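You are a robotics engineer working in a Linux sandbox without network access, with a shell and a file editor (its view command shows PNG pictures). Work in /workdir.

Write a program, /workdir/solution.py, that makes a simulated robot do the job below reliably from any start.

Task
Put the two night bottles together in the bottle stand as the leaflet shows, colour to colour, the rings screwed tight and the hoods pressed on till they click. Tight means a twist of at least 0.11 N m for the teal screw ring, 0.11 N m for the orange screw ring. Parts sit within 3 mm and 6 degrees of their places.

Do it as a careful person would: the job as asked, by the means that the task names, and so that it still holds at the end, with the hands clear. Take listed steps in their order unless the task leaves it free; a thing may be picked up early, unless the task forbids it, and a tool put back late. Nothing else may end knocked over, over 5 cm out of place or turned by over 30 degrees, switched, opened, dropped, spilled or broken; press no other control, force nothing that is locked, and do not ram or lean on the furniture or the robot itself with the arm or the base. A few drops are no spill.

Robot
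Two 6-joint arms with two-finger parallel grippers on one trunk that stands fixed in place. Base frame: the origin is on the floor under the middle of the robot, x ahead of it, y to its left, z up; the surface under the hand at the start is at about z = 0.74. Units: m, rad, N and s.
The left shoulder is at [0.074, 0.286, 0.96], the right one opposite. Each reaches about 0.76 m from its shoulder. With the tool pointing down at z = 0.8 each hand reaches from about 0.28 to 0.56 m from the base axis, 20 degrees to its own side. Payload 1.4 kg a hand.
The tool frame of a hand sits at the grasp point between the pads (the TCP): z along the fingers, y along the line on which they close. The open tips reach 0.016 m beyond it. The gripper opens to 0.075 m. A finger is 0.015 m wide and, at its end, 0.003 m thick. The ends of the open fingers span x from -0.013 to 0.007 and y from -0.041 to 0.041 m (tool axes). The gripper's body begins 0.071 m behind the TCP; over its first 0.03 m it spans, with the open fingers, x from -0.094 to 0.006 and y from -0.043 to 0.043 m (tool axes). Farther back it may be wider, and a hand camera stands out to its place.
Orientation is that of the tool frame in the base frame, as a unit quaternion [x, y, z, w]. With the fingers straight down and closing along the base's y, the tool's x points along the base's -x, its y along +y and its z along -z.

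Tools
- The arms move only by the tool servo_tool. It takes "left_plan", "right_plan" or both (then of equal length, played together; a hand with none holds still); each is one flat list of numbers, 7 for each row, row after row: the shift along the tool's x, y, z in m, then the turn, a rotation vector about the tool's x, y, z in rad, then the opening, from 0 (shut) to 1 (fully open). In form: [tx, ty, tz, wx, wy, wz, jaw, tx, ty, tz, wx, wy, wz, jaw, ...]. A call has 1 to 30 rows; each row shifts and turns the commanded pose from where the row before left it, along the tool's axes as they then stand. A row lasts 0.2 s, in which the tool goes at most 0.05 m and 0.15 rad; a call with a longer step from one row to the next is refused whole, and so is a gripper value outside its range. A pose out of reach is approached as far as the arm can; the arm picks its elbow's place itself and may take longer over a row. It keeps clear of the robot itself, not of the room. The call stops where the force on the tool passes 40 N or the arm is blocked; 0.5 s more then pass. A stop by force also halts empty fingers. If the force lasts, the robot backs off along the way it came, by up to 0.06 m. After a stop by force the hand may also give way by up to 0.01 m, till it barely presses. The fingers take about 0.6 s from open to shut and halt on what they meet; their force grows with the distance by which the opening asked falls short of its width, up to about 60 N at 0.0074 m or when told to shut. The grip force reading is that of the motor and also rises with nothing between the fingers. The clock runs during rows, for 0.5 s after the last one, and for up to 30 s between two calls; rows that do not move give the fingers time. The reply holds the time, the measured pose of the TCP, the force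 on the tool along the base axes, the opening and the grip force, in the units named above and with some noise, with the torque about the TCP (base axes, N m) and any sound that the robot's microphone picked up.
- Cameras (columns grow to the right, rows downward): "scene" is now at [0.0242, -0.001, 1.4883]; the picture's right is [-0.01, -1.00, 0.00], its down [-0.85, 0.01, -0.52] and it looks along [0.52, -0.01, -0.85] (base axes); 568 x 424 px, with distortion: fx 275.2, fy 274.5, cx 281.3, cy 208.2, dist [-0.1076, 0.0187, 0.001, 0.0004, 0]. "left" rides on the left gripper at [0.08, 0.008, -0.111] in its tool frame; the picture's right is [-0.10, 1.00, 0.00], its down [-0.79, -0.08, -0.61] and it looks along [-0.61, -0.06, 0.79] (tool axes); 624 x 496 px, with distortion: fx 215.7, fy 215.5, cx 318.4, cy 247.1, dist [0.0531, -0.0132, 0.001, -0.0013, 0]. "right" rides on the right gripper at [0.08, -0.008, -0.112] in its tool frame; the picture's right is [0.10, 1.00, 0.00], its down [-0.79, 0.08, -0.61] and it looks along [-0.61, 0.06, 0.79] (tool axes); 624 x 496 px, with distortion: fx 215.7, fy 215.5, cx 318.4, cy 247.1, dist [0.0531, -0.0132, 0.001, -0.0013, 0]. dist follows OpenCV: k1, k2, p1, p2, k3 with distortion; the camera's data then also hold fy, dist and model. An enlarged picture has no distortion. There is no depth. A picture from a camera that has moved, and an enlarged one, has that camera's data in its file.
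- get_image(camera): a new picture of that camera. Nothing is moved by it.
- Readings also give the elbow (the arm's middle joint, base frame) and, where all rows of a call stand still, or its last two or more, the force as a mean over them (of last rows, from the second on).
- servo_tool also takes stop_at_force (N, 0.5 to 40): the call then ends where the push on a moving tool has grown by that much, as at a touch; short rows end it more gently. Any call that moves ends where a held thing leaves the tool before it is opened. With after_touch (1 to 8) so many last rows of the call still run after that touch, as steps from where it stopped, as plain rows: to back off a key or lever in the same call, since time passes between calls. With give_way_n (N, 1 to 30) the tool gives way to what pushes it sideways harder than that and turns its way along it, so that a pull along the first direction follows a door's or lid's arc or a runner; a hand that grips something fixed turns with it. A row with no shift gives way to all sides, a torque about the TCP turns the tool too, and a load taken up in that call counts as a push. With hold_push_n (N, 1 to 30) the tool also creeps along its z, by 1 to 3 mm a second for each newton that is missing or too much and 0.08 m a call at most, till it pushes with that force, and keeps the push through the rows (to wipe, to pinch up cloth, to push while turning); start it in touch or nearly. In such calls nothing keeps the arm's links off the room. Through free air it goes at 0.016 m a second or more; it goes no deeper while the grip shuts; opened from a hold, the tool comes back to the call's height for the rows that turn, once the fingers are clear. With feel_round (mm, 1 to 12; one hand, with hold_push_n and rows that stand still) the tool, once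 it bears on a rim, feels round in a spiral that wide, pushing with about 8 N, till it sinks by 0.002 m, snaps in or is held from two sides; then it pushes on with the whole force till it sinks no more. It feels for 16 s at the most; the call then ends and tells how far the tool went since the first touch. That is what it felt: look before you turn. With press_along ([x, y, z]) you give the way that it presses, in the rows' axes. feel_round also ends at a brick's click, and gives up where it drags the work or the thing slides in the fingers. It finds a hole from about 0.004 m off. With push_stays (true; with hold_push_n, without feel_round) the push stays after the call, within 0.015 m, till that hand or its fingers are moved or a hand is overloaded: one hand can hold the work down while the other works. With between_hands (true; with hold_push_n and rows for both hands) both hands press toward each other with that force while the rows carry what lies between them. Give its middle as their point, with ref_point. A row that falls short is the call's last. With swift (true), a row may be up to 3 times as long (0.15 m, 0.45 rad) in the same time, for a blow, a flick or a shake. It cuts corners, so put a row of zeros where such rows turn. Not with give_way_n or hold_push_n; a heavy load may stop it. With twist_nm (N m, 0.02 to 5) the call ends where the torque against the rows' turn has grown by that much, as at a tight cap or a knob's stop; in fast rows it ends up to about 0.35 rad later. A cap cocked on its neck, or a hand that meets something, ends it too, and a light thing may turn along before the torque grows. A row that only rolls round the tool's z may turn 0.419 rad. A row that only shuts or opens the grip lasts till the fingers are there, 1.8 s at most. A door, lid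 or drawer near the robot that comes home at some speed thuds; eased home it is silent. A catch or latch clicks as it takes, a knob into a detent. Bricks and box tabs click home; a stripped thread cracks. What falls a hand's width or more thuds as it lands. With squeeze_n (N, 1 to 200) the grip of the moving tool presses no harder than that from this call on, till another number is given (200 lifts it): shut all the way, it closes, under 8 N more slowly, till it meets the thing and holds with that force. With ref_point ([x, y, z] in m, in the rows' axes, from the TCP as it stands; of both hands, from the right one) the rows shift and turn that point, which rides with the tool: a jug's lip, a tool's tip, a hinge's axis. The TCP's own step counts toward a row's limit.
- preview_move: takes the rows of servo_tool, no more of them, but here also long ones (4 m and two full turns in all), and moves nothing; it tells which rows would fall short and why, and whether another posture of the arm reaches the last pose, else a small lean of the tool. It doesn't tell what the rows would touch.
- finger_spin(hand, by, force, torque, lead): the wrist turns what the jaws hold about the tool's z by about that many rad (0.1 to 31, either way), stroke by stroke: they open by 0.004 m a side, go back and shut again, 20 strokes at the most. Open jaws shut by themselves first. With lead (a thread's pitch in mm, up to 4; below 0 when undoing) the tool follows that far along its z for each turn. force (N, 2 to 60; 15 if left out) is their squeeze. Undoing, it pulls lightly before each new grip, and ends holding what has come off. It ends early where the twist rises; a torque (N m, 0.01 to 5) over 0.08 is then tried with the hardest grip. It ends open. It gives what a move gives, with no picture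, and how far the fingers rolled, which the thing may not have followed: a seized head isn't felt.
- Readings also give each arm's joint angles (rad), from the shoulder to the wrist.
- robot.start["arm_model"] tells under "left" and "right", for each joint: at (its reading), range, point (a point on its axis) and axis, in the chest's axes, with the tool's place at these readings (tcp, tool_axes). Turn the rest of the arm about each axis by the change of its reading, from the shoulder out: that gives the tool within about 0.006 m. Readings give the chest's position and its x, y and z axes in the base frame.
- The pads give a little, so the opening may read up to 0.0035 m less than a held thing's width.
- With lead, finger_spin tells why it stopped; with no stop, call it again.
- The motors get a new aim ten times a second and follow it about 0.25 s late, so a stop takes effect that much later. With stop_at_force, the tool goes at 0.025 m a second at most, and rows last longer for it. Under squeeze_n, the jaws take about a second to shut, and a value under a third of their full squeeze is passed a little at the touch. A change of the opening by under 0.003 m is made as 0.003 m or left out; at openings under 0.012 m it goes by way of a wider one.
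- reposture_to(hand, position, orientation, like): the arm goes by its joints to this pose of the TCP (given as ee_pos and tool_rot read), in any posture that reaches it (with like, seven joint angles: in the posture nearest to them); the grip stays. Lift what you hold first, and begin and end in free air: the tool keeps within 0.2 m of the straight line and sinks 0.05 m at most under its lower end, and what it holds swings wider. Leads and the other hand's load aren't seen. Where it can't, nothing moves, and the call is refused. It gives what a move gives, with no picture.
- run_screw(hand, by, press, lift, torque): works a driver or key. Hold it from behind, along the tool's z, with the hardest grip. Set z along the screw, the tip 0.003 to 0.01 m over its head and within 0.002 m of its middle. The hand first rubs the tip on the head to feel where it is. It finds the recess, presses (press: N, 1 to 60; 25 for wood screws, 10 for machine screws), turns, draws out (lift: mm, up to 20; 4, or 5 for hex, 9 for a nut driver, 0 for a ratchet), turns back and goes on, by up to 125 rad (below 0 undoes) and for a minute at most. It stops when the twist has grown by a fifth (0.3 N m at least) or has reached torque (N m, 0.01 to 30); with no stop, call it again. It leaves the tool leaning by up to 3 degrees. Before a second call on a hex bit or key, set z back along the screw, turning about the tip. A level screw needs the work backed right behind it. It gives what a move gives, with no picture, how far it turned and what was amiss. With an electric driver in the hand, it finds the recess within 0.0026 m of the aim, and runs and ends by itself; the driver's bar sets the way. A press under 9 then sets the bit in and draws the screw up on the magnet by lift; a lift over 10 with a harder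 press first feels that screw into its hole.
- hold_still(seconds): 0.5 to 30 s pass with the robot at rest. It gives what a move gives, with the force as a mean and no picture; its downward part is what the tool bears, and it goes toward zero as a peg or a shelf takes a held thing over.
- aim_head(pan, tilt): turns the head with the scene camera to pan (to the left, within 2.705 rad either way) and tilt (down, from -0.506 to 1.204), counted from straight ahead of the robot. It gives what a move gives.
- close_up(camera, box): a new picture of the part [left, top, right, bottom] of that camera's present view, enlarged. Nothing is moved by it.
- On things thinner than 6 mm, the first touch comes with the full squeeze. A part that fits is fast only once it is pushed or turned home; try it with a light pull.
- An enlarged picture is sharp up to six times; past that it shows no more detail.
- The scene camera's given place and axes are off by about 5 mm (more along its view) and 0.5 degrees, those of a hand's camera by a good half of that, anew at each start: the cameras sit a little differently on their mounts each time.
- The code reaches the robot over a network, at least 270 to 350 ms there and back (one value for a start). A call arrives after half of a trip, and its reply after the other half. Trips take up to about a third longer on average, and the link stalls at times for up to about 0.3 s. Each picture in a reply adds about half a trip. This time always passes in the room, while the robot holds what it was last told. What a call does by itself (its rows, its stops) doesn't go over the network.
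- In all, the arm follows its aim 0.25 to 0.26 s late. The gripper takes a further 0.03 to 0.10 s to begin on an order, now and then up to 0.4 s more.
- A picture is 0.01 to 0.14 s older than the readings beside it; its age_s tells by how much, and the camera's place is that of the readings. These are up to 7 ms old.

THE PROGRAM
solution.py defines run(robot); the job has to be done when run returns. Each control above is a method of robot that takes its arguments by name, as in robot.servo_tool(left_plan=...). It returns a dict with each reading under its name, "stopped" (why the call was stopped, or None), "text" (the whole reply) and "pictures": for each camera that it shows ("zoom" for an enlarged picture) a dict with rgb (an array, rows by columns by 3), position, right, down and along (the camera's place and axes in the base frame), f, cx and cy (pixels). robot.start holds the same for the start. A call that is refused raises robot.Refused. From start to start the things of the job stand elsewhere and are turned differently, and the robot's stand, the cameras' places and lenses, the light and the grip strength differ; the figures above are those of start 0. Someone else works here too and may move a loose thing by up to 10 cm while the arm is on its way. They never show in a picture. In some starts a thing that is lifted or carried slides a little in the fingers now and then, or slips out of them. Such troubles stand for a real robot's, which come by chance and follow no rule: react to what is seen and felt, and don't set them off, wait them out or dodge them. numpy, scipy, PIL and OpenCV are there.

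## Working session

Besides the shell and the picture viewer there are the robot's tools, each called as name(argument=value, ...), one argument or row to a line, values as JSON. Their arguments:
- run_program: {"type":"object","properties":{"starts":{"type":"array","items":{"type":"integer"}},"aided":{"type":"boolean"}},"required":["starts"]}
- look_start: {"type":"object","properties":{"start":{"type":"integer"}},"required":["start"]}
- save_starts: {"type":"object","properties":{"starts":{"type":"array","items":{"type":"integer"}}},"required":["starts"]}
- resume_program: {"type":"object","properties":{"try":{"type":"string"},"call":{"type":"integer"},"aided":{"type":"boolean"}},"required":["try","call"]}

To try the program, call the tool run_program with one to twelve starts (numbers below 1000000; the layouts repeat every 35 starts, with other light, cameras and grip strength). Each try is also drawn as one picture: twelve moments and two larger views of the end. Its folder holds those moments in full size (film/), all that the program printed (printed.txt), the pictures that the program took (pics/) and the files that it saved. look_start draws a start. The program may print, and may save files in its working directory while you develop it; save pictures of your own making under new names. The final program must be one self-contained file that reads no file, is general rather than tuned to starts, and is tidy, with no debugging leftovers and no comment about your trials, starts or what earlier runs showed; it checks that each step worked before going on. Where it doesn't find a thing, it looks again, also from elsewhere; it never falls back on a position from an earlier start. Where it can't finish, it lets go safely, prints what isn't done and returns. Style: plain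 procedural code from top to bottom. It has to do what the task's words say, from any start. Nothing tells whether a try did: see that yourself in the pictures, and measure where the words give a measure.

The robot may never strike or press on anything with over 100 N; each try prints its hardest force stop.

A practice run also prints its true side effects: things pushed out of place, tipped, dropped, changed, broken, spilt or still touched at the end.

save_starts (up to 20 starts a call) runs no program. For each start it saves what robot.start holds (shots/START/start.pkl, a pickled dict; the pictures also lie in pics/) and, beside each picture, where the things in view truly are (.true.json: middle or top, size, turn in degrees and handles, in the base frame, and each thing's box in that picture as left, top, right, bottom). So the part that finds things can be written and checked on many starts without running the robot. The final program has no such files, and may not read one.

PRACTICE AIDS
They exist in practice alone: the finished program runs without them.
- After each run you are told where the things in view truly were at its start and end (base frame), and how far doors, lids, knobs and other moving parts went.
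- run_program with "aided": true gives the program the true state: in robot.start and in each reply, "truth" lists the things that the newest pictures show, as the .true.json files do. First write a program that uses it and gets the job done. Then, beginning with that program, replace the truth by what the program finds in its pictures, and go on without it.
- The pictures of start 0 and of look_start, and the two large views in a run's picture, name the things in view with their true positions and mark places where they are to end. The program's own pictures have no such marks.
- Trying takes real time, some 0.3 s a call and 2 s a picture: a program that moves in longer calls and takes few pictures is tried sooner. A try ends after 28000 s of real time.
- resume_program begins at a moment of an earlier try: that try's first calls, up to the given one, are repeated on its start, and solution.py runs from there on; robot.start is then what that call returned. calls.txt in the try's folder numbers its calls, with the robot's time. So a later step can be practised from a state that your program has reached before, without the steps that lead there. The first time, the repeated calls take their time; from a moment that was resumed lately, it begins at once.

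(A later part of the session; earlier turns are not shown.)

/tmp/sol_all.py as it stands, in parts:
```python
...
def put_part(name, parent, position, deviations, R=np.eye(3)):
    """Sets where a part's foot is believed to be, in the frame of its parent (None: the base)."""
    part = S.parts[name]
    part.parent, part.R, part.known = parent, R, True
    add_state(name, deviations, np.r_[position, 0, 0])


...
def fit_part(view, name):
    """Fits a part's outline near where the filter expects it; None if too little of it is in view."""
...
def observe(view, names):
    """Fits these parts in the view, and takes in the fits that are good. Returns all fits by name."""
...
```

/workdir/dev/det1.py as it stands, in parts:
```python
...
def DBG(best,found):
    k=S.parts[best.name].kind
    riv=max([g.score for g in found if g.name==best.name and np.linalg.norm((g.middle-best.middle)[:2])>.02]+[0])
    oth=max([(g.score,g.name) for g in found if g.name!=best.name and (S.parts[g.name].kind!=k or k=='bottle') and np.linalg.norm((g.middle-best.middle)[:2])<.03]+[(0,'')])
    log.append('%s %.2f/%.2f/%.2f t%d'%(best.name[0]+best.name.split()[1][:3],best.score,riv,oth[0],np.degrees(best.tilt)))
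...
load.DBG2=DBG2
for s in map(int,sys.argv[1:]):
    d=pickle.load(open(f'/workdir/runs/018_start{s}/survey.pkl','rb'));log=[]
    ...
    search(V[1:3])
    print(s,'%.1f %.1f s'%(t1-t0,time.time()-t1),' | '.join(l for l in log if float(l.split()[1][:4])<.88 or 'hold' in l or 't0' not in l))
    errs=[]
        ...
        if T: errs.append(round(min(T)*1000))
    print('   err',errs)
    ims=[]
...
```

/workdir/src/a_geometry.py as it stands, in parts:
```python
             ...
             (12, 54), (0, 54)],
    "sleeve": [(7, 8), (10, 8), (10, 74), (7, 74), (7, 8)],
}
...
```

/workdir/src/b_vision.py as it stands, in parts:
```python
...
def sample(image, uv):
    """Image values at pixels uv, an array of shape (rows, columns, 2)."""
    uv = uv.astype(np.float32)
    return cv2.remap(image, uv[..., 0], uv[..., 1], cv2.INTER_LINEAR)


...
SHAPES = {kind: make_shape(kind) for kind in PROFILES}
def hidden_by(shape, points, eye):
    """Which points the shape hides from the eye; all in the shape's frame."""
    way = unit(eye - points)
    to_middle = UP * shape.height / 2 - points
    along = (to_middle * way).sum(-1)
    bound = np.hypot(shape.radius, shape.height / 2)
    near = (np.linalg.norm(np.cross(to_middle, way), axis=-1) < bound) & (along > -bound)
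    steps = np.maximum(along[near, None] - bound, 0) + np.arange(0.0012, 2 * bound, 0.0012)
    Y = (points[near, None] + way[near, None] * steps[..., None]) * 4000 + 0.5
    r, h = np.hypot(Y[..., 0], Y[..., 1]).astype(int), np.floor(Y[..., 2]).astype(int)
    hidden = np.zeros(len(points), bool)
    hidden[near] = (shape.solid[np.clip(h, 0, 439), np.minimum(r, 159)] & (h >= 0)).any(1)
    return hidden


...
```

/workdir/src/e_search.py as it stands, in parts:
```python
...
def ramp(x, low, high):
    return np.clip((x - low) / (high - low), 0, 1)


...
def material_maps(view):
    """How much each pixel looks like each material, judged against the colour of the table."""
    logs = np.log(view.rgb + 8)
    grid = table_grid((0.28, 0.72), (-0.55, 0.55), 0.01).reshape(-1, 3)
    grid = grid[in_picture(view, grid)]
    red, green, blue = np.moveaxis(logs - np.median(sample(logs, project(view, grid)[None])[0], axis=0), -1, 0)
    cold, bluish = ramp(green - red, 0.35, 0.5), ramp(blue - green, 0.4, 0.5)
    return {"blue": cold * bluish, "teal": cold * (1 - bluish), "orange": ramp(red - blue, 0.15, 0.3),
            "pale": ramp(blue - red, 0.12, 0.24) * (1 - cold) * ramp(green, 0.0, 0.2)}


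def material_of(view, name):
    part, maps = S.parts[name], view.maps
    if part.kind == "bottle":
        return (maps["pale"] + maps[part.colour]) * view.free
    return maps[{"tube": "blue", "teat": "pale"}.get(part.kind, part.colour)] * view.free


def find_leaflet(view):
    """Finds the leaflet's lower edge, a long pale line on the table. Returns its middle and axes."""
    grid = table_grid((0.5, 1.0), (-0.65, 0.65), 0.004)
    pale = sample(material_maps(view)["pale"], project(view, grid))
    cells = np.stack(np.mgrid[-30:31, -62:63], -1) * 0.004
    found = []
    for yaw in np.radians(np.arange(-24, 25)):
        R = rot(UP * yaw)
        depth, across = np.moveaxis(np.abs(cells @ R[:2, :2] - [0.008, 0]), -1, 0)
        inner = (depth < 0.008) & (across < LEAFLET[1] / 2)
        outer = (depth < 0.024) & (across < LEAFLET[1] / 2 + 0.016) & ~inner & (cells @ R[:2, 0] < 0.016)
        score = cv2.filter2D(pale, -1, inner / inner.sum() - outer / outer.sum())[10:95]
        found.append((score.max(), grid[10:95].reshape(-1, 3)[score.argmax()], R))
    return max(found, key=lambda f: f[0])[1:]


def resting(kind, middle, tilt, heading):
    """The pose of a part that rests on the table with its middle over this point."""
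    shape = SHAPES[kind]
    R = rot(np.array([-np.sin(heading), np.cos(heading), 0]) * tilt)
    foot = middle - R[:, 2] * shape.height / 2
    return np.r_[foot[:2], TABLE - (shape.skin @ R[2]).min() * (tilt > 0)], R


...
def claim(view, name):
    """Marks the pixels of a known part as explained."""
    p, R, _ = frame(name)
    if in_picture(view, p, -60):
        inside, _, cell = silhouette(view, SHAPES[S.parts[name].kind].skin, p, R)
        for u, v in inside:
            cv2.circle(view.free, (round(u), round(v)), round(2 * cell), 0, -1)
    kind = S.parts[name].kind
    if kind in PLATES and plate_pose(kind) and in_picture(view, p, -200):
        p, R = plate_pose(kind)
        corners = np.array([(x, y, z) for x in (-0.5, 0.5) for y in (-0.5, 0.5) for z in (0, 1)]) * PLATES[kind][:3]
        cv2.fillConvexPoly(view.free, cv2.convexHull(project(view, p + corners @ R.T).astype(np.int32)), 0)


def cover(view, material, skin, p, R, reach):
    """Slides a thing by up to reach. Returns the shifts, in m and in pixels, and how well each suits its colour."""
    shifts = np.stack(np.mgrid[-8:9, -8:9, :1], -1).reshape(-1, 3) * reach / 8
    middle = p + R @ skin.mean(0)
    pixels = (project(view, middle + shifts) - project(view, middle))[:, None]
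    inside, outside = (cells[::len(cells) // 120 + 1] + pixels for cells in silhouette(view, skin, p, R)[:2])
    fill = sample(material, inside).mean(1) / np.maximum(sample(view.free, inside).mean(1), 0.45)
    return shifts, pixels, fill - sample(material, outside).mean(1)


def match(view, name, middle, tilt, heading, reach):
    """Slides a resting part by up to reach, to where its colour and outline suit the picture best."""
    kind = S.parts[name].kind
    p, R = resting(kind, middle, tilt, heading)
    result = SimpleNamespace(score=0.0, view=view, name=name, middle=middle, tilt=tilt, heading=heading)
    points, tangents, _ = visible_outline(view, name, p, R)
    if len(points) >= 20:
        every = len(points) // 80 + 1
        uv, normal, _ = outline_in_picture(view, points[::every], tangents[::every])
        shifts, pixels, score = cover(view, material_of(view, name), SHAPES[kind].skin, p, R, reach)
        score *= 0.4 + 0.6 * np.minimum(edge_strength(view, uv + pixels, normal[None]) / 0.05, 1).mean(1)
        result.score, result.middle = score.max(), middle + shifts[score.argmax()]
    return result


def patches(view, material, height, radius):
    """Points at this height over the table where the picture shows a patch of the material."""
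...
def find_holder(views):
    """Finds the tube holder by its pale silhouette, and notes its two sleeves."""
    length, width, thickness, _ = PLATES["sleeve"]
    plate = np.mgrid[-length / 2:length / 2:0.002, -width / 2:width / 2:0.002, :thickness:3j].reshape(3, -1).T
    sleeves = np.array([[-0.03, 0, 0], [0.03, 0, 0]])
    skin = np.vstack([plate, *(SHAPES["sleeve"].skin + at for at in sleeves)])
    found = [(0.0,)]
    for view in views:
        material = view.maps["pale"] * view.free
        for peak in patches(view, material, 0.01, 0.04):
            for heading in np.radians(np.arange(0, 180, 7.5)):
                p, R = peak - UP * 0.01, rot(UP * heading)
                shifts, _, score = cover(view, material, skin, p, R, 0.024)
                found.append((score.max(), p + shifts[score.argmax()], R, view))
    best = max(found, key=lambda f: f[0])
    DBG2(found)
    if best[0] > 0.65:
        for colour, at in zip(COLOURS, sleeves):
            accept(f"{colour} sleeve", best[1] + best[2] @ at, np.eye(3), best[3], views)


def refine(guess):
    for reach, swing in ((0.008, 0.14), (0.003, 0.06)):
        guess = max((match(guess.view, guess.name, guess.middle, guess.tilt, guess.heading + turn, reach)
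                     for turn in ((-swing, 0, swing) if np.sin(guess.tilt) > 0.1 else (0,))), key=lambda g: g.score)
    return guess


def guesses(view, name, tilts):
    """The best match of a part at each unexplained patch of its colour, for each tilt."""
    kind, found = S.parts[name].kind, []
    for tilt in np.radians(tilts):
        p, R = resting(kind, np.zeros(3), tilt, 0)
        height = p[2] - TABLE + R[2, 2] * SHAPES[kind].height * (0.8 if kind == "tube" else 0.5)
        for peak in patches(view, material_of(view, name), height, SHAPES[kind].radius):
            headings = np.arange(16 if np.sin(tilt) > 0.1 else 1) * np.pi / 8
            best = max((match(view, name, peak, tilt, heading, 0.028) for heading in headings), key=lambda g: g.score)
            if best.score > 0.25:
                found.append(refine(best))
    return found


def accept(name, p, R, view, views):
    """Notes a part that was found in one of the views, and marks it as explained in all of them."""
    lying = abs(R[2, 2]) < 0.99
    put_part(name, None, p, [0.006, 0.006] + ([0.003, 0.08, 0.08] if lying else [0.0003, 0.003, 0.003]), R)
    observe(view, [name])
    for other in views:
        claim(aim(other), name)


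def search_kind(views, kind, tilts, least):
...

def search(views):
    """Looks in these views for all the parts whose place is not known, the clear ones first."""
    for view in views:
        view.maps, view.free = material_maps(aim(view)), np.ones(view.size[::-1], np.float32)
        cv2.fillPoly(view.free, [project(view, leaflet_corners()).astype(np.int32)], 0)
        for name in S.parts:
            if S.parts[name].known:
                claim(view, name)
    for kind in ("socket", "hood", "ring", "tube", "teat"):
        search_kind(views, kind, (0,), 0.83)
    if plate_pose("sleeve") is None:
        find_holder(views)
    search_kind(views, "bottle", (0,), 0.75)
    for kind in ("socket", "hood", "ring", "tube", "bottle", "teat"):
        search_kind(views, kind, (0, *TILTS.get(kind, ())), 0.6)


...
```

View /workdir/v/m1.png

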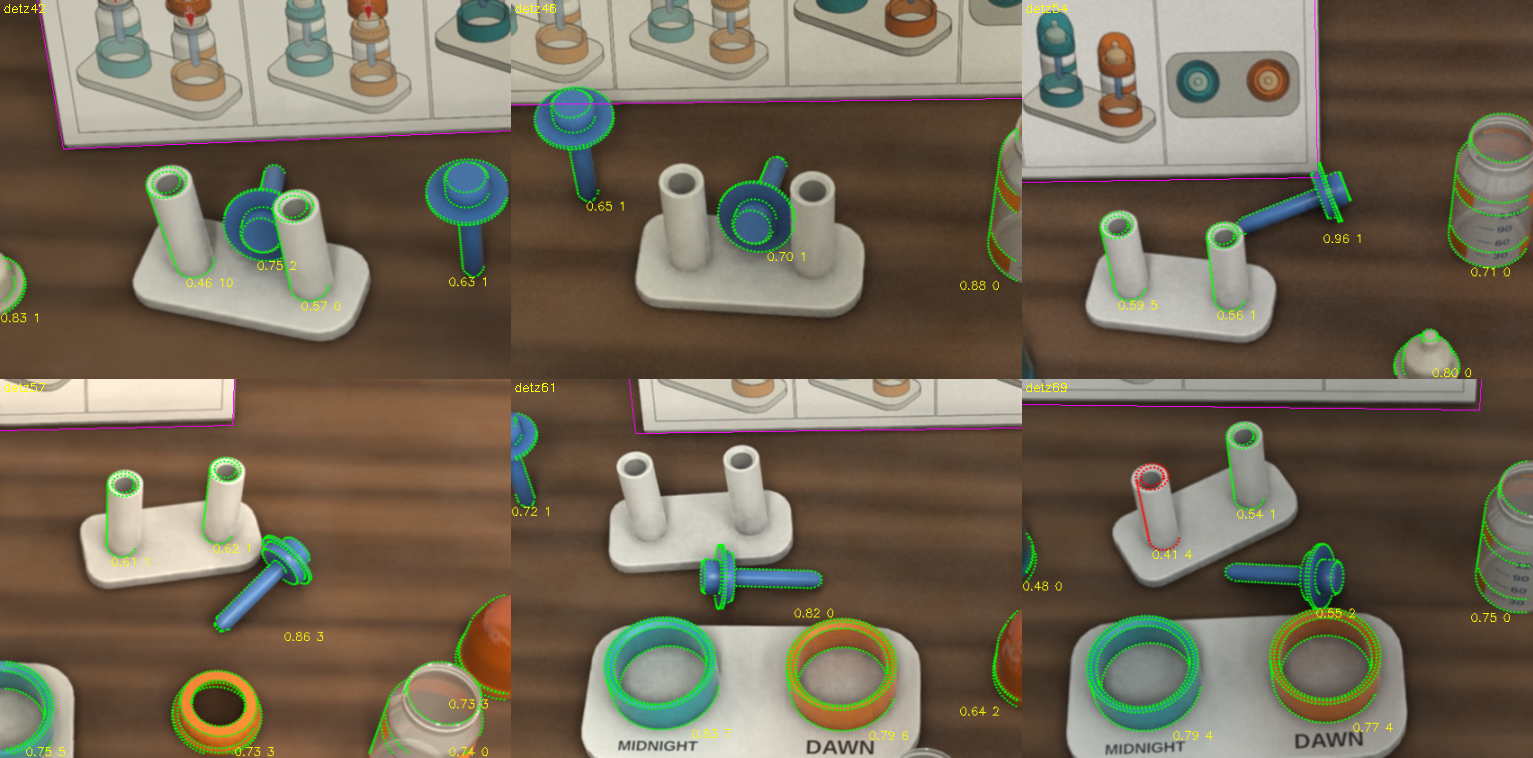

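```bash
cd /workdir && python3 - <<'E'
s=open('src/a_geometry.py').read()
s=s.replace('[(7, 8), (10, 8), (10, 74), (7, 74), (7, 8)]','[(7, 8), (10.6, 8), (10.6, 74), (7, 74), (7, 8)]')
open('src/a_geometry.py','w').write(s)
s=open('src/e_search.py').read()
s=s.replace('def cover(view, material, skin, p, R, reach):','def cover(view, material, skin, p, R, reach, least_seen=0.5):').replace('inside).mean(1), 0.45)','inside).mean(1), least_seen)').replace('skin, p, R, 0.024)','skin, p, R, 0.024, least_seen=0.9)')
open('src/e_search.py','w').write(s)
E
cd dev && python3 det1.py 40 42 44 46 51 54 57 61 63 69 47 38 | grep -o 'holder [0-9./]*' | tr '\n' ' ' && cd .. && python3 - <<'E'
import cv2,numpy as np
ims=[]
for s,(x,y) in ((42,(280,280)),(46,(270,260)),(61,(215,140)),(69,(205,140))):
    im=cv2.imread('v/detz%d.png'%s)[y-110:y+110,x-140:x+140]
    ims.append(cv2.resize(im,None,fx=1.5,fy=1.5,interpolation=cv2.INTER_CUBIC))
cv2.imwrite('v/m1.png',np.hstack(ims))
E
```

```text
holder 0.91/0.71 holder 0.82/0.78 holder 0.90/0.79 holder 0.85/0.77 holder 0.88/0.70 holder 0.95/0.79 holder 0.85/0.72 holder 0.85/0.69 holder 0.96/0.74 holder 0.93/0.72 holder 0.90/0.70 holder 0.89/0.71 
```

View /workdir/v/m1.png

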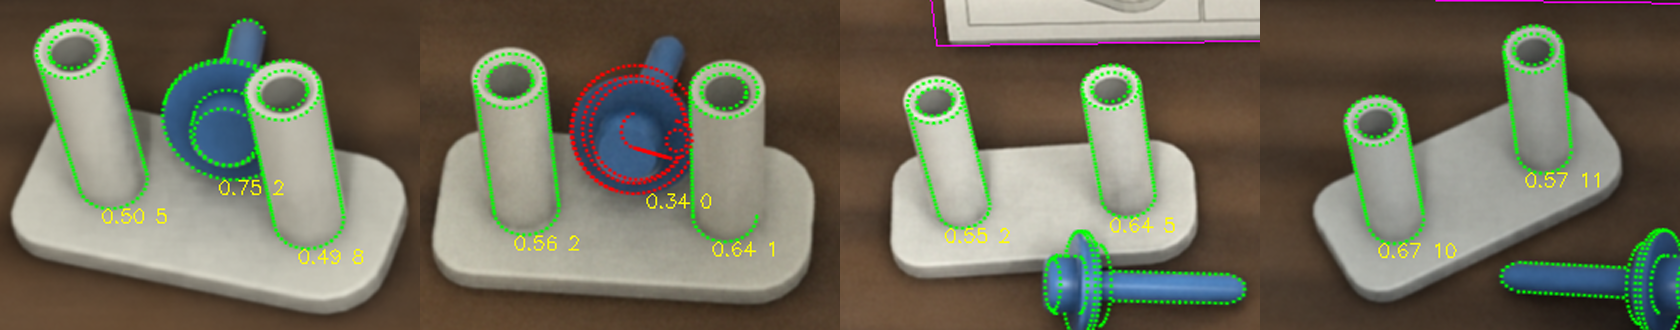

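```bash
cd /workdir && python3 - <<'E'
s=open('src/b_vision.py').read()
s=s.replace('''* steps[..., None]) * 4000 + 0.5
    r, h = np.hypot(Y[..., 0], Y[..., 1]).astype(int), np.floor(Y[..., 2]).astype(int)''','''* steps[..., None]) * 4000
    r, h = (np.hypot(Y[..., 0], Y[..., 1]) + 0.8).astype(int), np.round(Y[..., 2]).astype(int)''')
open('src/b_vision.py','w').write(s)
s=open('src/e_search.py').read()
a=s.index('def material_of');b=s.index('def find_leaflet')
s=s[:a]+'''def evidence(view, kind, colour=None):
    """Where the picture shows the material of a part, and where nothing else explains the picture."""
    material = {"tube": "blue", "teat": "pale", "sleeve": "pale", "bottle": f"{colour} glass"}.get(kind, colour)
    free = view.free if material in ("blue", colour) else view.free * view.off_plates
    return view.maps[material] * free, free


'''+s[b:]
s=s.replace('''    return {"blue": cold * bluish, "teal": cold * (1 - bluish), "orange": ramp(red - blue, 0.15, 0.3),
            "pale": ramp(blue - red, 0.12, 0.24) * (1 - cold) * ramp(green, 0.0, 0.2)}
''','''    maps = {"blue": cold * bluish, "teal": cold * (1 - bluish), "orange": ramp(red - blue, 0.15, 0.3),
            "pale": ramp(blue - red, 0.12, 0.24) * (1 - cold) * ramp(green, 0.0, 0.2)}
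    for colour in COLOURS:
        maps[f"{colour} glass"] = cv2.morphologyEx(maps["pale"] + maps[colour], cv2.MORPH_CLOSE, np.ones((4, 4)))
    return maps
''')
s=s.replace('cv2.fillConvexPoly(view.free,','cv2.fillConvexPoly(view.off_plates,')
s=s.replace('def cover(view, material, skin,','def cover(view, material, free, skin,').replace('sample(view.free, inside)','sample(free, inside)')
s=s.replace('cover(view, material_of(view, name), SHAPES','cover(view, *evidence(view, kind, S.parts[name].colour), SHAPES')
s=s.replace('''        material = view.maps["pale"] * view.free
''','''        material, free = evidence(view, "sleeve")
''').replace('cover(view, material, skin, p','cover(view, material, free, skin, p')
s=s.replace('patches(view, material_of(view, name), height','patches(view, evidence(view, kind, S.parts[name].colour)[0], height')
s=s.replace('''        view.maps, view.free = material_maps(aim(view)), np.ones(view.size[::-1], np.float32)
''','''        view.maps = material_maps(aim(view))
        view.free, view.off_plates = np.ones((2, *view.size[::-1]), np.float32)
''')
s=s.replace('''"tube", "teat"):
        search_kind(views, kind, (0,), 0.83)''','''"tube", "teat", "bottle"):
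        search_kind(views, kind, (0,), 0.85)''').replace('''    search_kind(views, "bottle", (0,), 0.75)
''','')
open('src/e_search.py','w').write(s)
s=open('dev/det1.py').read()
s=s.replace("or 'hold' in l","or 'hold' in l or 'bot' in l")
open('dev/det1.py','w').write(s)
E
cd dev && python3 det1.py 40 42 44 46 51 54 57 61 63 69 47 38 | grep -v err
```

```text
40 0.1 3.6 s obot 0.97/0.86/0.77 t0 | tbot 0.86/0.47/0.00 t0 | holder 0.90/0.60 | otub 0.97/0.53/0.00 t76
42 0.1 3.4 s tbot 0.95/0.73/0.88 t0 | obot 0.94/0.56/0.00 t0 | holder 0.82/0.52 | otub 0.87/0.84/0.00 t67
44 0.1 3.0 s tbot 0.96/0.82/0.91 t0 | obot 0.91/0.39/0.00 t0 | holder 0.92/0.46 | otub 0.95/0.83/0.00 t136
46 0.1 3.8 s tbot 1.00/0.82/0.81 t0 | obot 0.90/0.43/0.00 t0 | holder 0.81/0.71 | otub 0.87/0.86/0.00 t67
51 0.1 3.9 s orin 0.86/0.37/0.00 t0 | obot 0.98/0.72/0.77 t0 | holder 0.87/0.69 | tbot 0.80/0.70/0.00 t0
54 0.1 4.1 s tbot 0.98/0.79/0.86 t0 | obot 0.89/0.45/0.00 t0 | holder 0.93/0.56 | otub 0.96/0.76/0.00 t76
57 0.1 4.3 s tbot 1.00/0.77/0.78 t0 | obot 0.86/0.43/0.00 t0 | holder 0.87/0.00 | otub 0.96/0.48/0.00 t67
61 0.1 4.4 s tbot 1.00/0.66/0.85 t0 | obot 0.89/0.57/0.00 t0 | holder 0.85/0.63 | otub 0.96/0.70/0.00 t76
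63 0.1 3.3 s tbot 0.99/0.78/0.82 t0 | obot 0.87/0.52/0.00 t0 | holder 0.96/0.69 | otub 0.98/0.80/0.00 t76
69 0.1 4.4 s tbot 1.00/0.80/0.78 t0 | obot 0.87/0.45/0.00 t0 | holder 0.93/0.54 | otub 0.93/0.59/0.00 t76
47 0.1 2.5 s tbot 0.99/0.72/0.78 t0 | obot 0.95/0.40/0.00 t0 | holder 0.89/0.00
38 0.1 3.4 s tbot 0.97/0.74/0.76 t0 | obot 0.91/0.40/0.00 t0 | holder 0.88/0.30 | otea 0.97/0.90/0.00 t114
```

```bash
cd /workdir && python3 - <<'E'
s=open('src/e_search.py').read()
a=s.index('def accept');b=s.index('def search(views)')
s=s[:a]+'''def put_resting(name, p, R):
    lying = abs(R[2, 2]) < 0.99
    put_part(name, None, p, [0.006, 0.006] + ([0.003, 0.08, 0.08] if lying else [0.0003, 0.003, 0.003]), R)


def accept(name, p, R, view, views):
    """Notes a part that was found in one of the views, and marks it as explained in all of them."""
    put_resting(name, p, R)
    observe(view, [name])
    for other in views:
        claim(aim(other), name)


def merit(guess):
    """Weighs a guess by its colour match and by how closely its outline can be fitted."""
    put_resting(guess.name, *resting(S.parts[guess.name].kind, guess.middle, guess.tilt, guess.heading))
    fit = fit_part(guess.view, guess.name)
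    S.parts[guess.name].known = False
    return guess.score + (fit.quality if fit else 0) - (0.1 if guess.tilt else 0)


def search_kind(views, kind, tilts, least):
    missing = [name for name, part in S.parts.items() if part.kind == kind and not part.known]
    found = [guess for view in views for name in missing for guess in guesses(view, name, tilts)]
    while found:
        best = max(found, key=lambda g: g.score)
        if best.score < least:
            break
        if len(tilts) > 1:
            best = max((g for g in found if g.name == best.name and g.score > best.score - 0.15), key=merit)
        DBG(best, found)
        accept(best.name, *resting(kind, best.middle, best.tilt, best.heading), best.view, views)
        found = [refine(g) if np.linalg.norm((g.middle - best.middle)[:2]) < 0.1 else g
                 for g in found if g.name != best.name]


'''+s[b:]
open('src/e_search.py','w').write(s)
s=open('dev/det1.py').read()
s=s.replace("or 'hold' in l or 'bot' in l","").replace("for s in map","""_m=load.merit
def merit2(g):
    m=_m(g);ml.append('t%d %.2f %.2f'%(np.degrees(g.tilt),g.score,m));return m
load.merit=merit2
for s in map""").replace("log=[]","log=[];ml=[]").replace("print('   err',errs)","print('   err',max(errs),ml)")
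open('dev/det1.py','w').write(s)
E
cd dev && python3 det1.py 40 42 44 46 51 54 57 61 63 69 47 38
```

```text
40 0.1 4.3 s tbot 0.86/0.47/0.00 t0 | holder 0.90/0.60 | otub 0.97/0.53/0.00 t76
   err 13 ['t0 0.95 1.67', 't92 0.82 1.09', 't180 0.82 1.21', 't76 0.97 1.64', 't67 0.95 1.52', 't136 0.85 1.28']
42 0.2 3.8 s holder 0.82/0.52 | otub 0.87/0.84/0.00 t67
   err 8 ['t76 0.81 1.38', 't67 0.87 1.49', 't136 0.84 1.25']
44 0.1 3.6 s holder 0.92/0.46 | otub 0.95/0.83/0.00 t136
   err 15 ['t67 0.83 1.10', 't136 0.95 1.53']
46 0.2 4.8 s holder 0.81/0.71 | otub 0.84/0.86/0.00 t76
   err 9 ['t76 0.84 1.54', 't67 0.75 1.04', 't136 0.85 1.20', 't76 0.85 1.51', 't67 0.87 1.26', 't136 0.86 1.16']
51 0.2 5.1 s orin 0.86/0.37/0.00 t0 | holder 0.87/0.69 | tbot 0.80/0.70/0.00 t0
   err 17 ['t0 0.79 1.54', 't0 0.79 1.54', 't90 0.69 1.12', 't180 0.70 1.22', 't0 0.80 1.61', 't90 0.70 1.04', 't90 0.74 1.15', 't180 0.74 1.22']
54 0.1 4.6 s holder 0.93/0.56 | otub 0.95/0.76/0.00 t76
   err 11 ['t76 0.95 1.69', 't67 0.91 1.46', 't76 0.96 1.64', 't67 0.91 1.69']
57 0.1 4.8 s obot 0.86/0.43/0.00 t0 | holder 0.87/0.00 | otub 0.94/0.48/0.00 t76
   err 9 ['t76 0.94 1.60', 't67 0.96 1.57', 't76 0.94 1.56', 't67 0.96 1.56']
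61 0.1 4.4 s holder 0.85/0.63 | otub 0.96/0.70/0.00 t76
   err 12 ['t76 0.94 1.58', 't67 0.91 1.48', 't76 0.96 1.59', 't67 0.91 1.47']
63 0.1 3.3 s obot 0.87/0.52/0.00 t0 | holder 0.96/0.69 | otub 0.98/0.80/0.00 t76
   err 14 ['t76 0.98 1.70', 't67 0.90 1.62']
69 0.1 4.5 s obot 0.87/0.45/0.00 t0 | holder 0.93/0.54 | otub 0.93/0.59/0.00 t76
   err 4 ['t76 0.93 1.56', 't67 0.91 1.56', 't76 0.93 1.58', 't67 0.91 1.57']
47 0.1 2.6 s holder 0.89/0.00
   err 11 []
38 0.1 4.3 s holder 0.88/0.30
   err 4 ['t0 0.96 1.77', 't114 0.91 1.44', 't180 0.90 1.51', 't0 0.96 1.79', 't114 0.97 1.58', 't180 0.90 1.59']
```

```bash
cd /workdir && ls runs; grep -h -E 'hover|above|aligned' runs/010*/printed.txt runs/012*/printed.txt | cut -c1-110 | head -14; for r in 015 016 017; do echo == $r; cut -c1-215 runs/${r}*/printed.txt | grep -v settle | grep -E '^#' | grep -v desc | head -22; done
```

```text
002_start1
004_start0
005_start0
006_start0
006_start33
007_start0
007_start1
007_start2
007_start4
007_start5
007_start6
008_start29
009_start29
010_start29
011_start29
012_start29
013_start29
014_start29
015_start29
016_start29
017_start29
018_start38
018_start40
018_start42
018_start44
018_start46
018_start47
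018_start51
018_start54
018_start57
018_start61
018_start63
018_start69
#52 hover p [470.8 268.5 920.8] lag [ 0.6  0.9 -0.8] F [-6.55, 0.86, -1.1] T [-0.02, -0.03, 0.02] o 0.051 0.1 
#54 above p [469.2 269.  848.2] lag [ 2.2  0.5 -1.7] F [-0.25, 0.47, 1.6] T [-0.01, 0.03, -0.01] o 0.051 0.1 
#69 hover p [358.9  24.3 959.5] lag [ 1.7  1.4 -0.4] F [-5.2, 4.16, -2.02] T [-0.04, -0.02, 0.07] o 0.0215 12.
#77 aligned p [360.   26.6 943.6] lag [ 1.7 -0.8  1.6] F [3.02, -2.91, 0.29] T [0.05, -0.02, -0.02] o 0.0215 1
CHECKPOINT aligned teal tube 77 t 111.5
#84 aligned p [361.1  26.6 884.2] lag [ 1.4 -1.7  0.1] F [-1.63, 1.72, -0.49] T [0.07, -0.01, 0.03] o 0.0215 1
#94 hover p [279.4 225.1 919.7] lag [1.5 1.  0.2] F [3.02, -0.79, 0.62] T [0.01, 0.0, -0.03] o 0.0603 0.0 
#96 above p [279.7 224.3 807. ] lag [ 1.5  1.  -0.9] F [-0.4, 0.09, 1.74] T [0.0, 0.03, -0.03] o 0.0603 0.1 
#111 hover p [359.6  25.5 925.9] lag [ 1.3  1.8 -0.9] F [-3.82, 3.04, -1.2] T [-0.03, 0.0, 0.03] o 0.0258 8.4 
#116 aligned p [361.6  27.4 892.6] lag [ 0.9  0.7 -1.6] F [-0.71, -0.14, 1.3] T [0.04, 0.0, 0.02] o 0.0258 8.6
CHECKPOINT aligned teal teat 116 t 172.0
#129 hover p [477.9 162.2 921. ] lag [0. 0. 0.] F [-7.8, 3.0, -2.0] T [0.01, -0.02, -0.01] o 0.0751 0.1 left h
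#131 above p [487.1 181.  785.5] lag [ 4.3 -1.8 -0.4] F [-2.82, 0.4, 1.42] T [0.02, 0.02, -0.03] o 0.0751 0.1 
#149 hover p [491.6 180.  902. ] lag [0. 0. 0.] F [-6.9, 2.0, -2.1] T [-0.03, -0.02, -0.04] o 0.0548 14.2 left
== 015
#184 ready p [363.2  25.9 866. ] lag [0.9 1.3 2.2] F [0.48, -0.84, -1.47] T [0.06, -0.02, 0.0] o 0.0684 0.0 
#185 shut p [363.2  26.1 866.3] lag [0.9 1.1 1.9] F [3.36, -2.99, -0.4] T [0.05, 0.03, -0.01] o 0.0499 36.6 
#187 turn p [360.2  25.4 863.1] lag [4.3 1.2 6.4] F [1.9, -1.2, 19.4] T [0.01, 0.08, 0.05] o 0.0499 36.9 
#189 turn p [361.   26.6 862.2] lag [ 3.6 -0.8  8.5] F [1.6, -1.5, 17.6] T [-0.1, 0.23, 0.03] o 0.0499 36.8 
#191 open p [361.6  26.7 864.6] lag [ 3.1 -0.9  6.2] F [-0.15, -0.33, 0.72] T [0.02, 0.01, -0.03] o 0.0679 0.1 
#197 ready p [362.1  26.3 865.4] lag [-1.3  4.4 13.8] F [0.35, -0.33, -1.33] T [-0.02, 0.02, -0.07] o 0.0679 0.0 
#198 shut p [361.3  27.3 865.3] lag [-0.5  3.4 13.9] F [1.83, -1.28, 0.02] T [-0.03, 0.01, -0.04] o 0.0496 36.4 
#200 turn p [359.   26.6 861.8] lag [ 2.   3.3 18.6] F [-0.5, 1.6, 17.1] T [-0.06, 0.03, 0.01] o 0.0496 36.5 
#202 turn p [360.5  28.3 860.7] lag [ 0.4  0.8 21. ] F [1.9, -3.3, 17.8] T [-0.12, 0.24, 0.06] o 0.0496 36.0 
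#204 open p [358.6  30.2 859.4] lag [ 2.3 -1.1 22.3] F [-0.64, 0.02, 14.25] T [-0.04, 0.25, 0.01] o 0.0676 0.5 
#210 ready p [363.7  27.7 864.5] lag [-3.6  5.9  9.2] F [4.26, -2.95, -0.13] T [-0.04, -0.01, -0.03] o 0.0676 0.0 
#211 shut p [363.1  27.4 865.4] lag [-3.   6.2  8.3] F [-0.75, 0.59, -0.35] T [-0.05, 0.01, -0.07] o 0.049 36.0 
#213 turn p [361.9  26.3 861.8] lag [-1.4  7.  12.6] F [2.7, -3.5, 19.8] T [0.03, 0.1, 0.08] o 0.049 35.5 
#215 turn p [362.3  26.9 861. ] lag [-1.7  5.7 14.4] F [-0.1, -4.1, 17.2] T [0.0, 0.12, 0.08] o 0.049 35.5 
#217 open p [361.9  25.9 863.1] lag [-1.3  6.7 12.3] F [-0.57, 0.53, 0.66] T [0.03, 0.01, -0.01] o 0.0679 0.0 
#223 ready p [363.   26.5 864. ] lag [-1.8 -3.4 13. ] F [5.07, -3.57, 0.01] T [0.04, -0.03, -0.02] o 0.0679 0.1 
#224 shut p [362.7  26.4 864.2] lag [-1.5 -3.3 12.8] F [3.81, -2.47, -0.63] T [0.05, -0.01, 0.0] o 0.0499 36.7 
#226 turn p [360.5  24.6 860.4] lag [ 1.  -1.8 17.4] F [0.3, -1.4, 17.3] T [0.02, 0.05, 0.15] o 0.0499 37.1 
#228 turn p [359.7  25.5 859.5] lag [ 1.8 -3.3 19.4] F [0.0, -1.8, 18.1] T [-0.05, 0.23, 0.39] o 0.0499 37.3 
#230 open p [358.8  28.6 858. ] lag [ 2.7 -6.4 20.9] F [-0.58, -0.92, 15.71] T [0.04, 0.29, 0.06] o 0.0681 0.2 
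#236 ready p [362.7  27.1 862.7] lag [-4.3  5.  10.1] F [2.75, -2.62, -0.48] T [-0.03, 0.0, -0.02] o 0.0679 0.0 
#237 shut p [362.5  27.2 864.7] lag [-4.1  4.9  8.1] F [2.38, -1.73, 1.36] T [-0.03, -0.06, -0.01] o 0.0487 33.0 
== 016
#255 shut p [356.  139.2 770.2] lag [-4.3 -2.1  9.3] F [-1.14, 0.67, 1.22] T [-0.01, 0.03, -0.02] o 0.051 15.8 
#256 lifted p [356.1 138.7 796.6] lag [-4.4 -1.6 12.7] F [1.12, -0.48, -2.68] T [-0.05, -0.03, -0.01] o 0.051 16.1 
#259 hover p [363.6  28.5 926.1] lag [-3.2  0.7 11.3] F [-1.76, 1.29, -0.51] T [-0.06, -0.02, -0.01] o 0.0508 16.5 
#270 push p [359.5  27.3 886.7] lag [-1.2  0.1  5.5] F [-0.67, 0.86, 8.38] T [-0.15, -0.09, -0.01] o 0.0563 22.2 
#272 push p [359.6  24.4 885.8] lag [-1.4  3.   4.5] F [1.85, -0.67, 12.84] T [-0.24, -0.17, -0.05] o 0.0563 21.7 
#274 push p [359.7  28.1 878.8] lag [-1.6 -0.8  9.6] F [-0.16, 0.2, 1.54] T [-0.04, 0.06, 0.01] o 0.0563 22.5 
#276 push p [360.   28.2 876.8] lag [-1.9 -0.9  9.6] F [-1.29, 0.85, 2.53] T [0.0, 0.03, -0.02] o 0.0563 22.8 
#278 push p [359.7  28.  876. ] lag [-1.6 -0.7  8.4] F [2.12, -1.53, 6.24] T [-0.06, 0.03, -0.02] o 0.0563 23.0 
#280 push p [359.7  28.2 875.4] lag [-1.6 -0.9  7. ] F [2.3, -1.66, 10.27] T [0.0, 0.03, 0.0] o 0.0563 22.4 
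#282 push p [359.1  27.8 874.9] lag [-1.1 -0.6  5.5] F [2.18, -1.3, 12.69] T [0.02, 0.01, -0.01] o 0.0563 22.4 
#284 push p [358.9  27.6 874. ] lag [-0.9 -0.4  4.4] F [3.5, -1.72, 16.01] T [0.05, -0.08, -0.03] o 0.0563 22.1 
#286 push p [359.   27.3 873.3] lag [-1.  -0.1  3.1] F [3.12, -1.29, 17.69] T [-0.03, 0.01, -0.02] o 0.0563 22.5 heard: snap
#288 push p [358.7  27.5 872.9] lag [-0.7 -0.3  1.5] F [3.53, -0.95, 19.9] T [0.01, 0.06, -0.03] o 0.0563 22.3 
#290 push p [358.5  27.6 872.6] lag [-0.5 -0.4 -0.2] F [1.35, 0.64, 21.6] T [0.0, -0.04, -0.03] o 0.0563 22.0 
#292 push p [358.4  27.6 872.1] lag [-0.4 -0.4 -1.7] F [1.04, 1.16, 24.01] T [0.05, -0.04, -0.03] o 0.0563 21.7 
#294 push p [357.3  28.3 870.5] lag [ 0.7 -1.1 -2.1] F [1.55, 1.12, 25.95] T [0.06, -0.06, 0.01] o 0.0563 21.6 
#296 push p [357.   28.7 869.1] lag [ 1.  -1.5 -2.7] F [2.74, -0.16, 28.8] T [0.13, -0.05, -0.03] o 0.0563 22.7 
#300 unload p [356.8  26.3 873.1] lag [-0.5 -0.1  0.5] F [1.5, 1.34, 23.23] T [0.04, -0.1, -0.02] o 0.0563 23.0 
== 017
#224 shut p [362.6  26.5 864.3] lag [-1.4 -3.4 12.7] F [3.46, -2.63, -0.47] T [0.07, 0.0, 0.01] o 0.0499 36.9 
#225 push p [361.3  26.2 861.3] lag [-0.1 -3.1 15.7] F [2.72, -1.23, 10.97] T [0.28, -0.05, -0.04] o 0.0499 36.8 
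#226 STOP stopped in row 21 (left hand): the torque grew by the amount asked; the commanded pose is now the measured one
#226 turn p [360.8  25.1 862.7] lag [0. 0. 0.] F [-5.1, 3.6, 0.4] T [0.01, 0.0, -0.05] o 0.0499 36.5 stopped in row 21 (left hand): the torque grew by the amount asked; the commanded pose is now the measured one
#227 still p [360.7  25.  862.9] lag [ 0.1  0.1 -0.2] F [-4.7, 4.82, -0.13] T [0.02, -0.01, -0.07] o 0.0499 36.9 
#228 still p [360.7  25.  862.9] lag [ 0.1  0.1 -0.2] F [-4.27, 3.84, 0.4] T [0.02, -0.02, -0.04] o 0.0499 37.2 
#230 turn p [359.4  24.6 861.4] lag [1.5 0.4 1.6] F [3.1, -3.2, 14.7] T [-0.04, 0.12, 0.27] o 0.0499 36.2 
#231 still p [359.8  24.8 861.4] lag [-0.4 -0.2  0. ] F [2.26, -2.65, 13.65] T [-0.03, 0.11, 0.05] o 0.0499 37.0 
#232 still p [359.8  24.9 861.4] lag [-0.4 -0.3  0. ] F [1.65, -2.53, 13.2] T [-0.02, 0.06, 0.07] o 0.0499 36.8 
#234 turn p [360.4  26.  858.8] lag [-1.  -1.6  2.9] F [-1.5, 0.4, 20.7] T [-0.04, 0.07, 0.14] o 0.0502 33.5 
#235 still p [360.8  26.1 858.8] lag [-0.4 -0.1  0. ] F [-1.77, 0.37, 20.16] T [-0.07, 0.03, 0.04] o 0.0502 32.7 
#236 still p [360.8  26.3 858.9] lag [-0.4 -0.3  0. ] F [-1.39, 0.37, 20.09] T [-0.12, 0.05, 0.02] o 0.0502 33.0 
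#238 turn p [357.9  27.7 855.1] lag [ 2.4 -1.8  4. ] F [-1.8, -2.4, 27.8] T [-0.14, 0.4, 0.39] o 0.0502 32.9 
#239 still p [358.5  27.7 855. ] lag [-0.6 -0.1  0.1] F [-1.69, -1.71, 28.01] T [0.0, 0.33, 0.08] o 0.0502 32.6 
#240 still p [358.7  27.8 855.1] lag [-0.8 -0.2  0. ] F [-1.85, -1.76, 28.1] T [-0.05, 0.39, 0.04] o 0.0502 33.0 
#242 turn p [357.6  30.  852.6] lag [ 0.3 -2.5  2.8] F [-1.7, -2.7, 30.3] T [-0.02, 0.51, 0.49] o 0.0502 32.4 
#243 still p [358.   29.4 852.5] lag [-0.4  0.6  0.1] F [-1.52, -1.62, 29.3] T [0.02, 0.51, 0.14] o 0.0502 33.0 
#244 still p [358.2  29.5 852.5] lag [-0.6  0.5  0.1] F [-2.0, -1.46, 29.05] T [0.07, 0.5, 0.06] o 0.0502 32.7 
```

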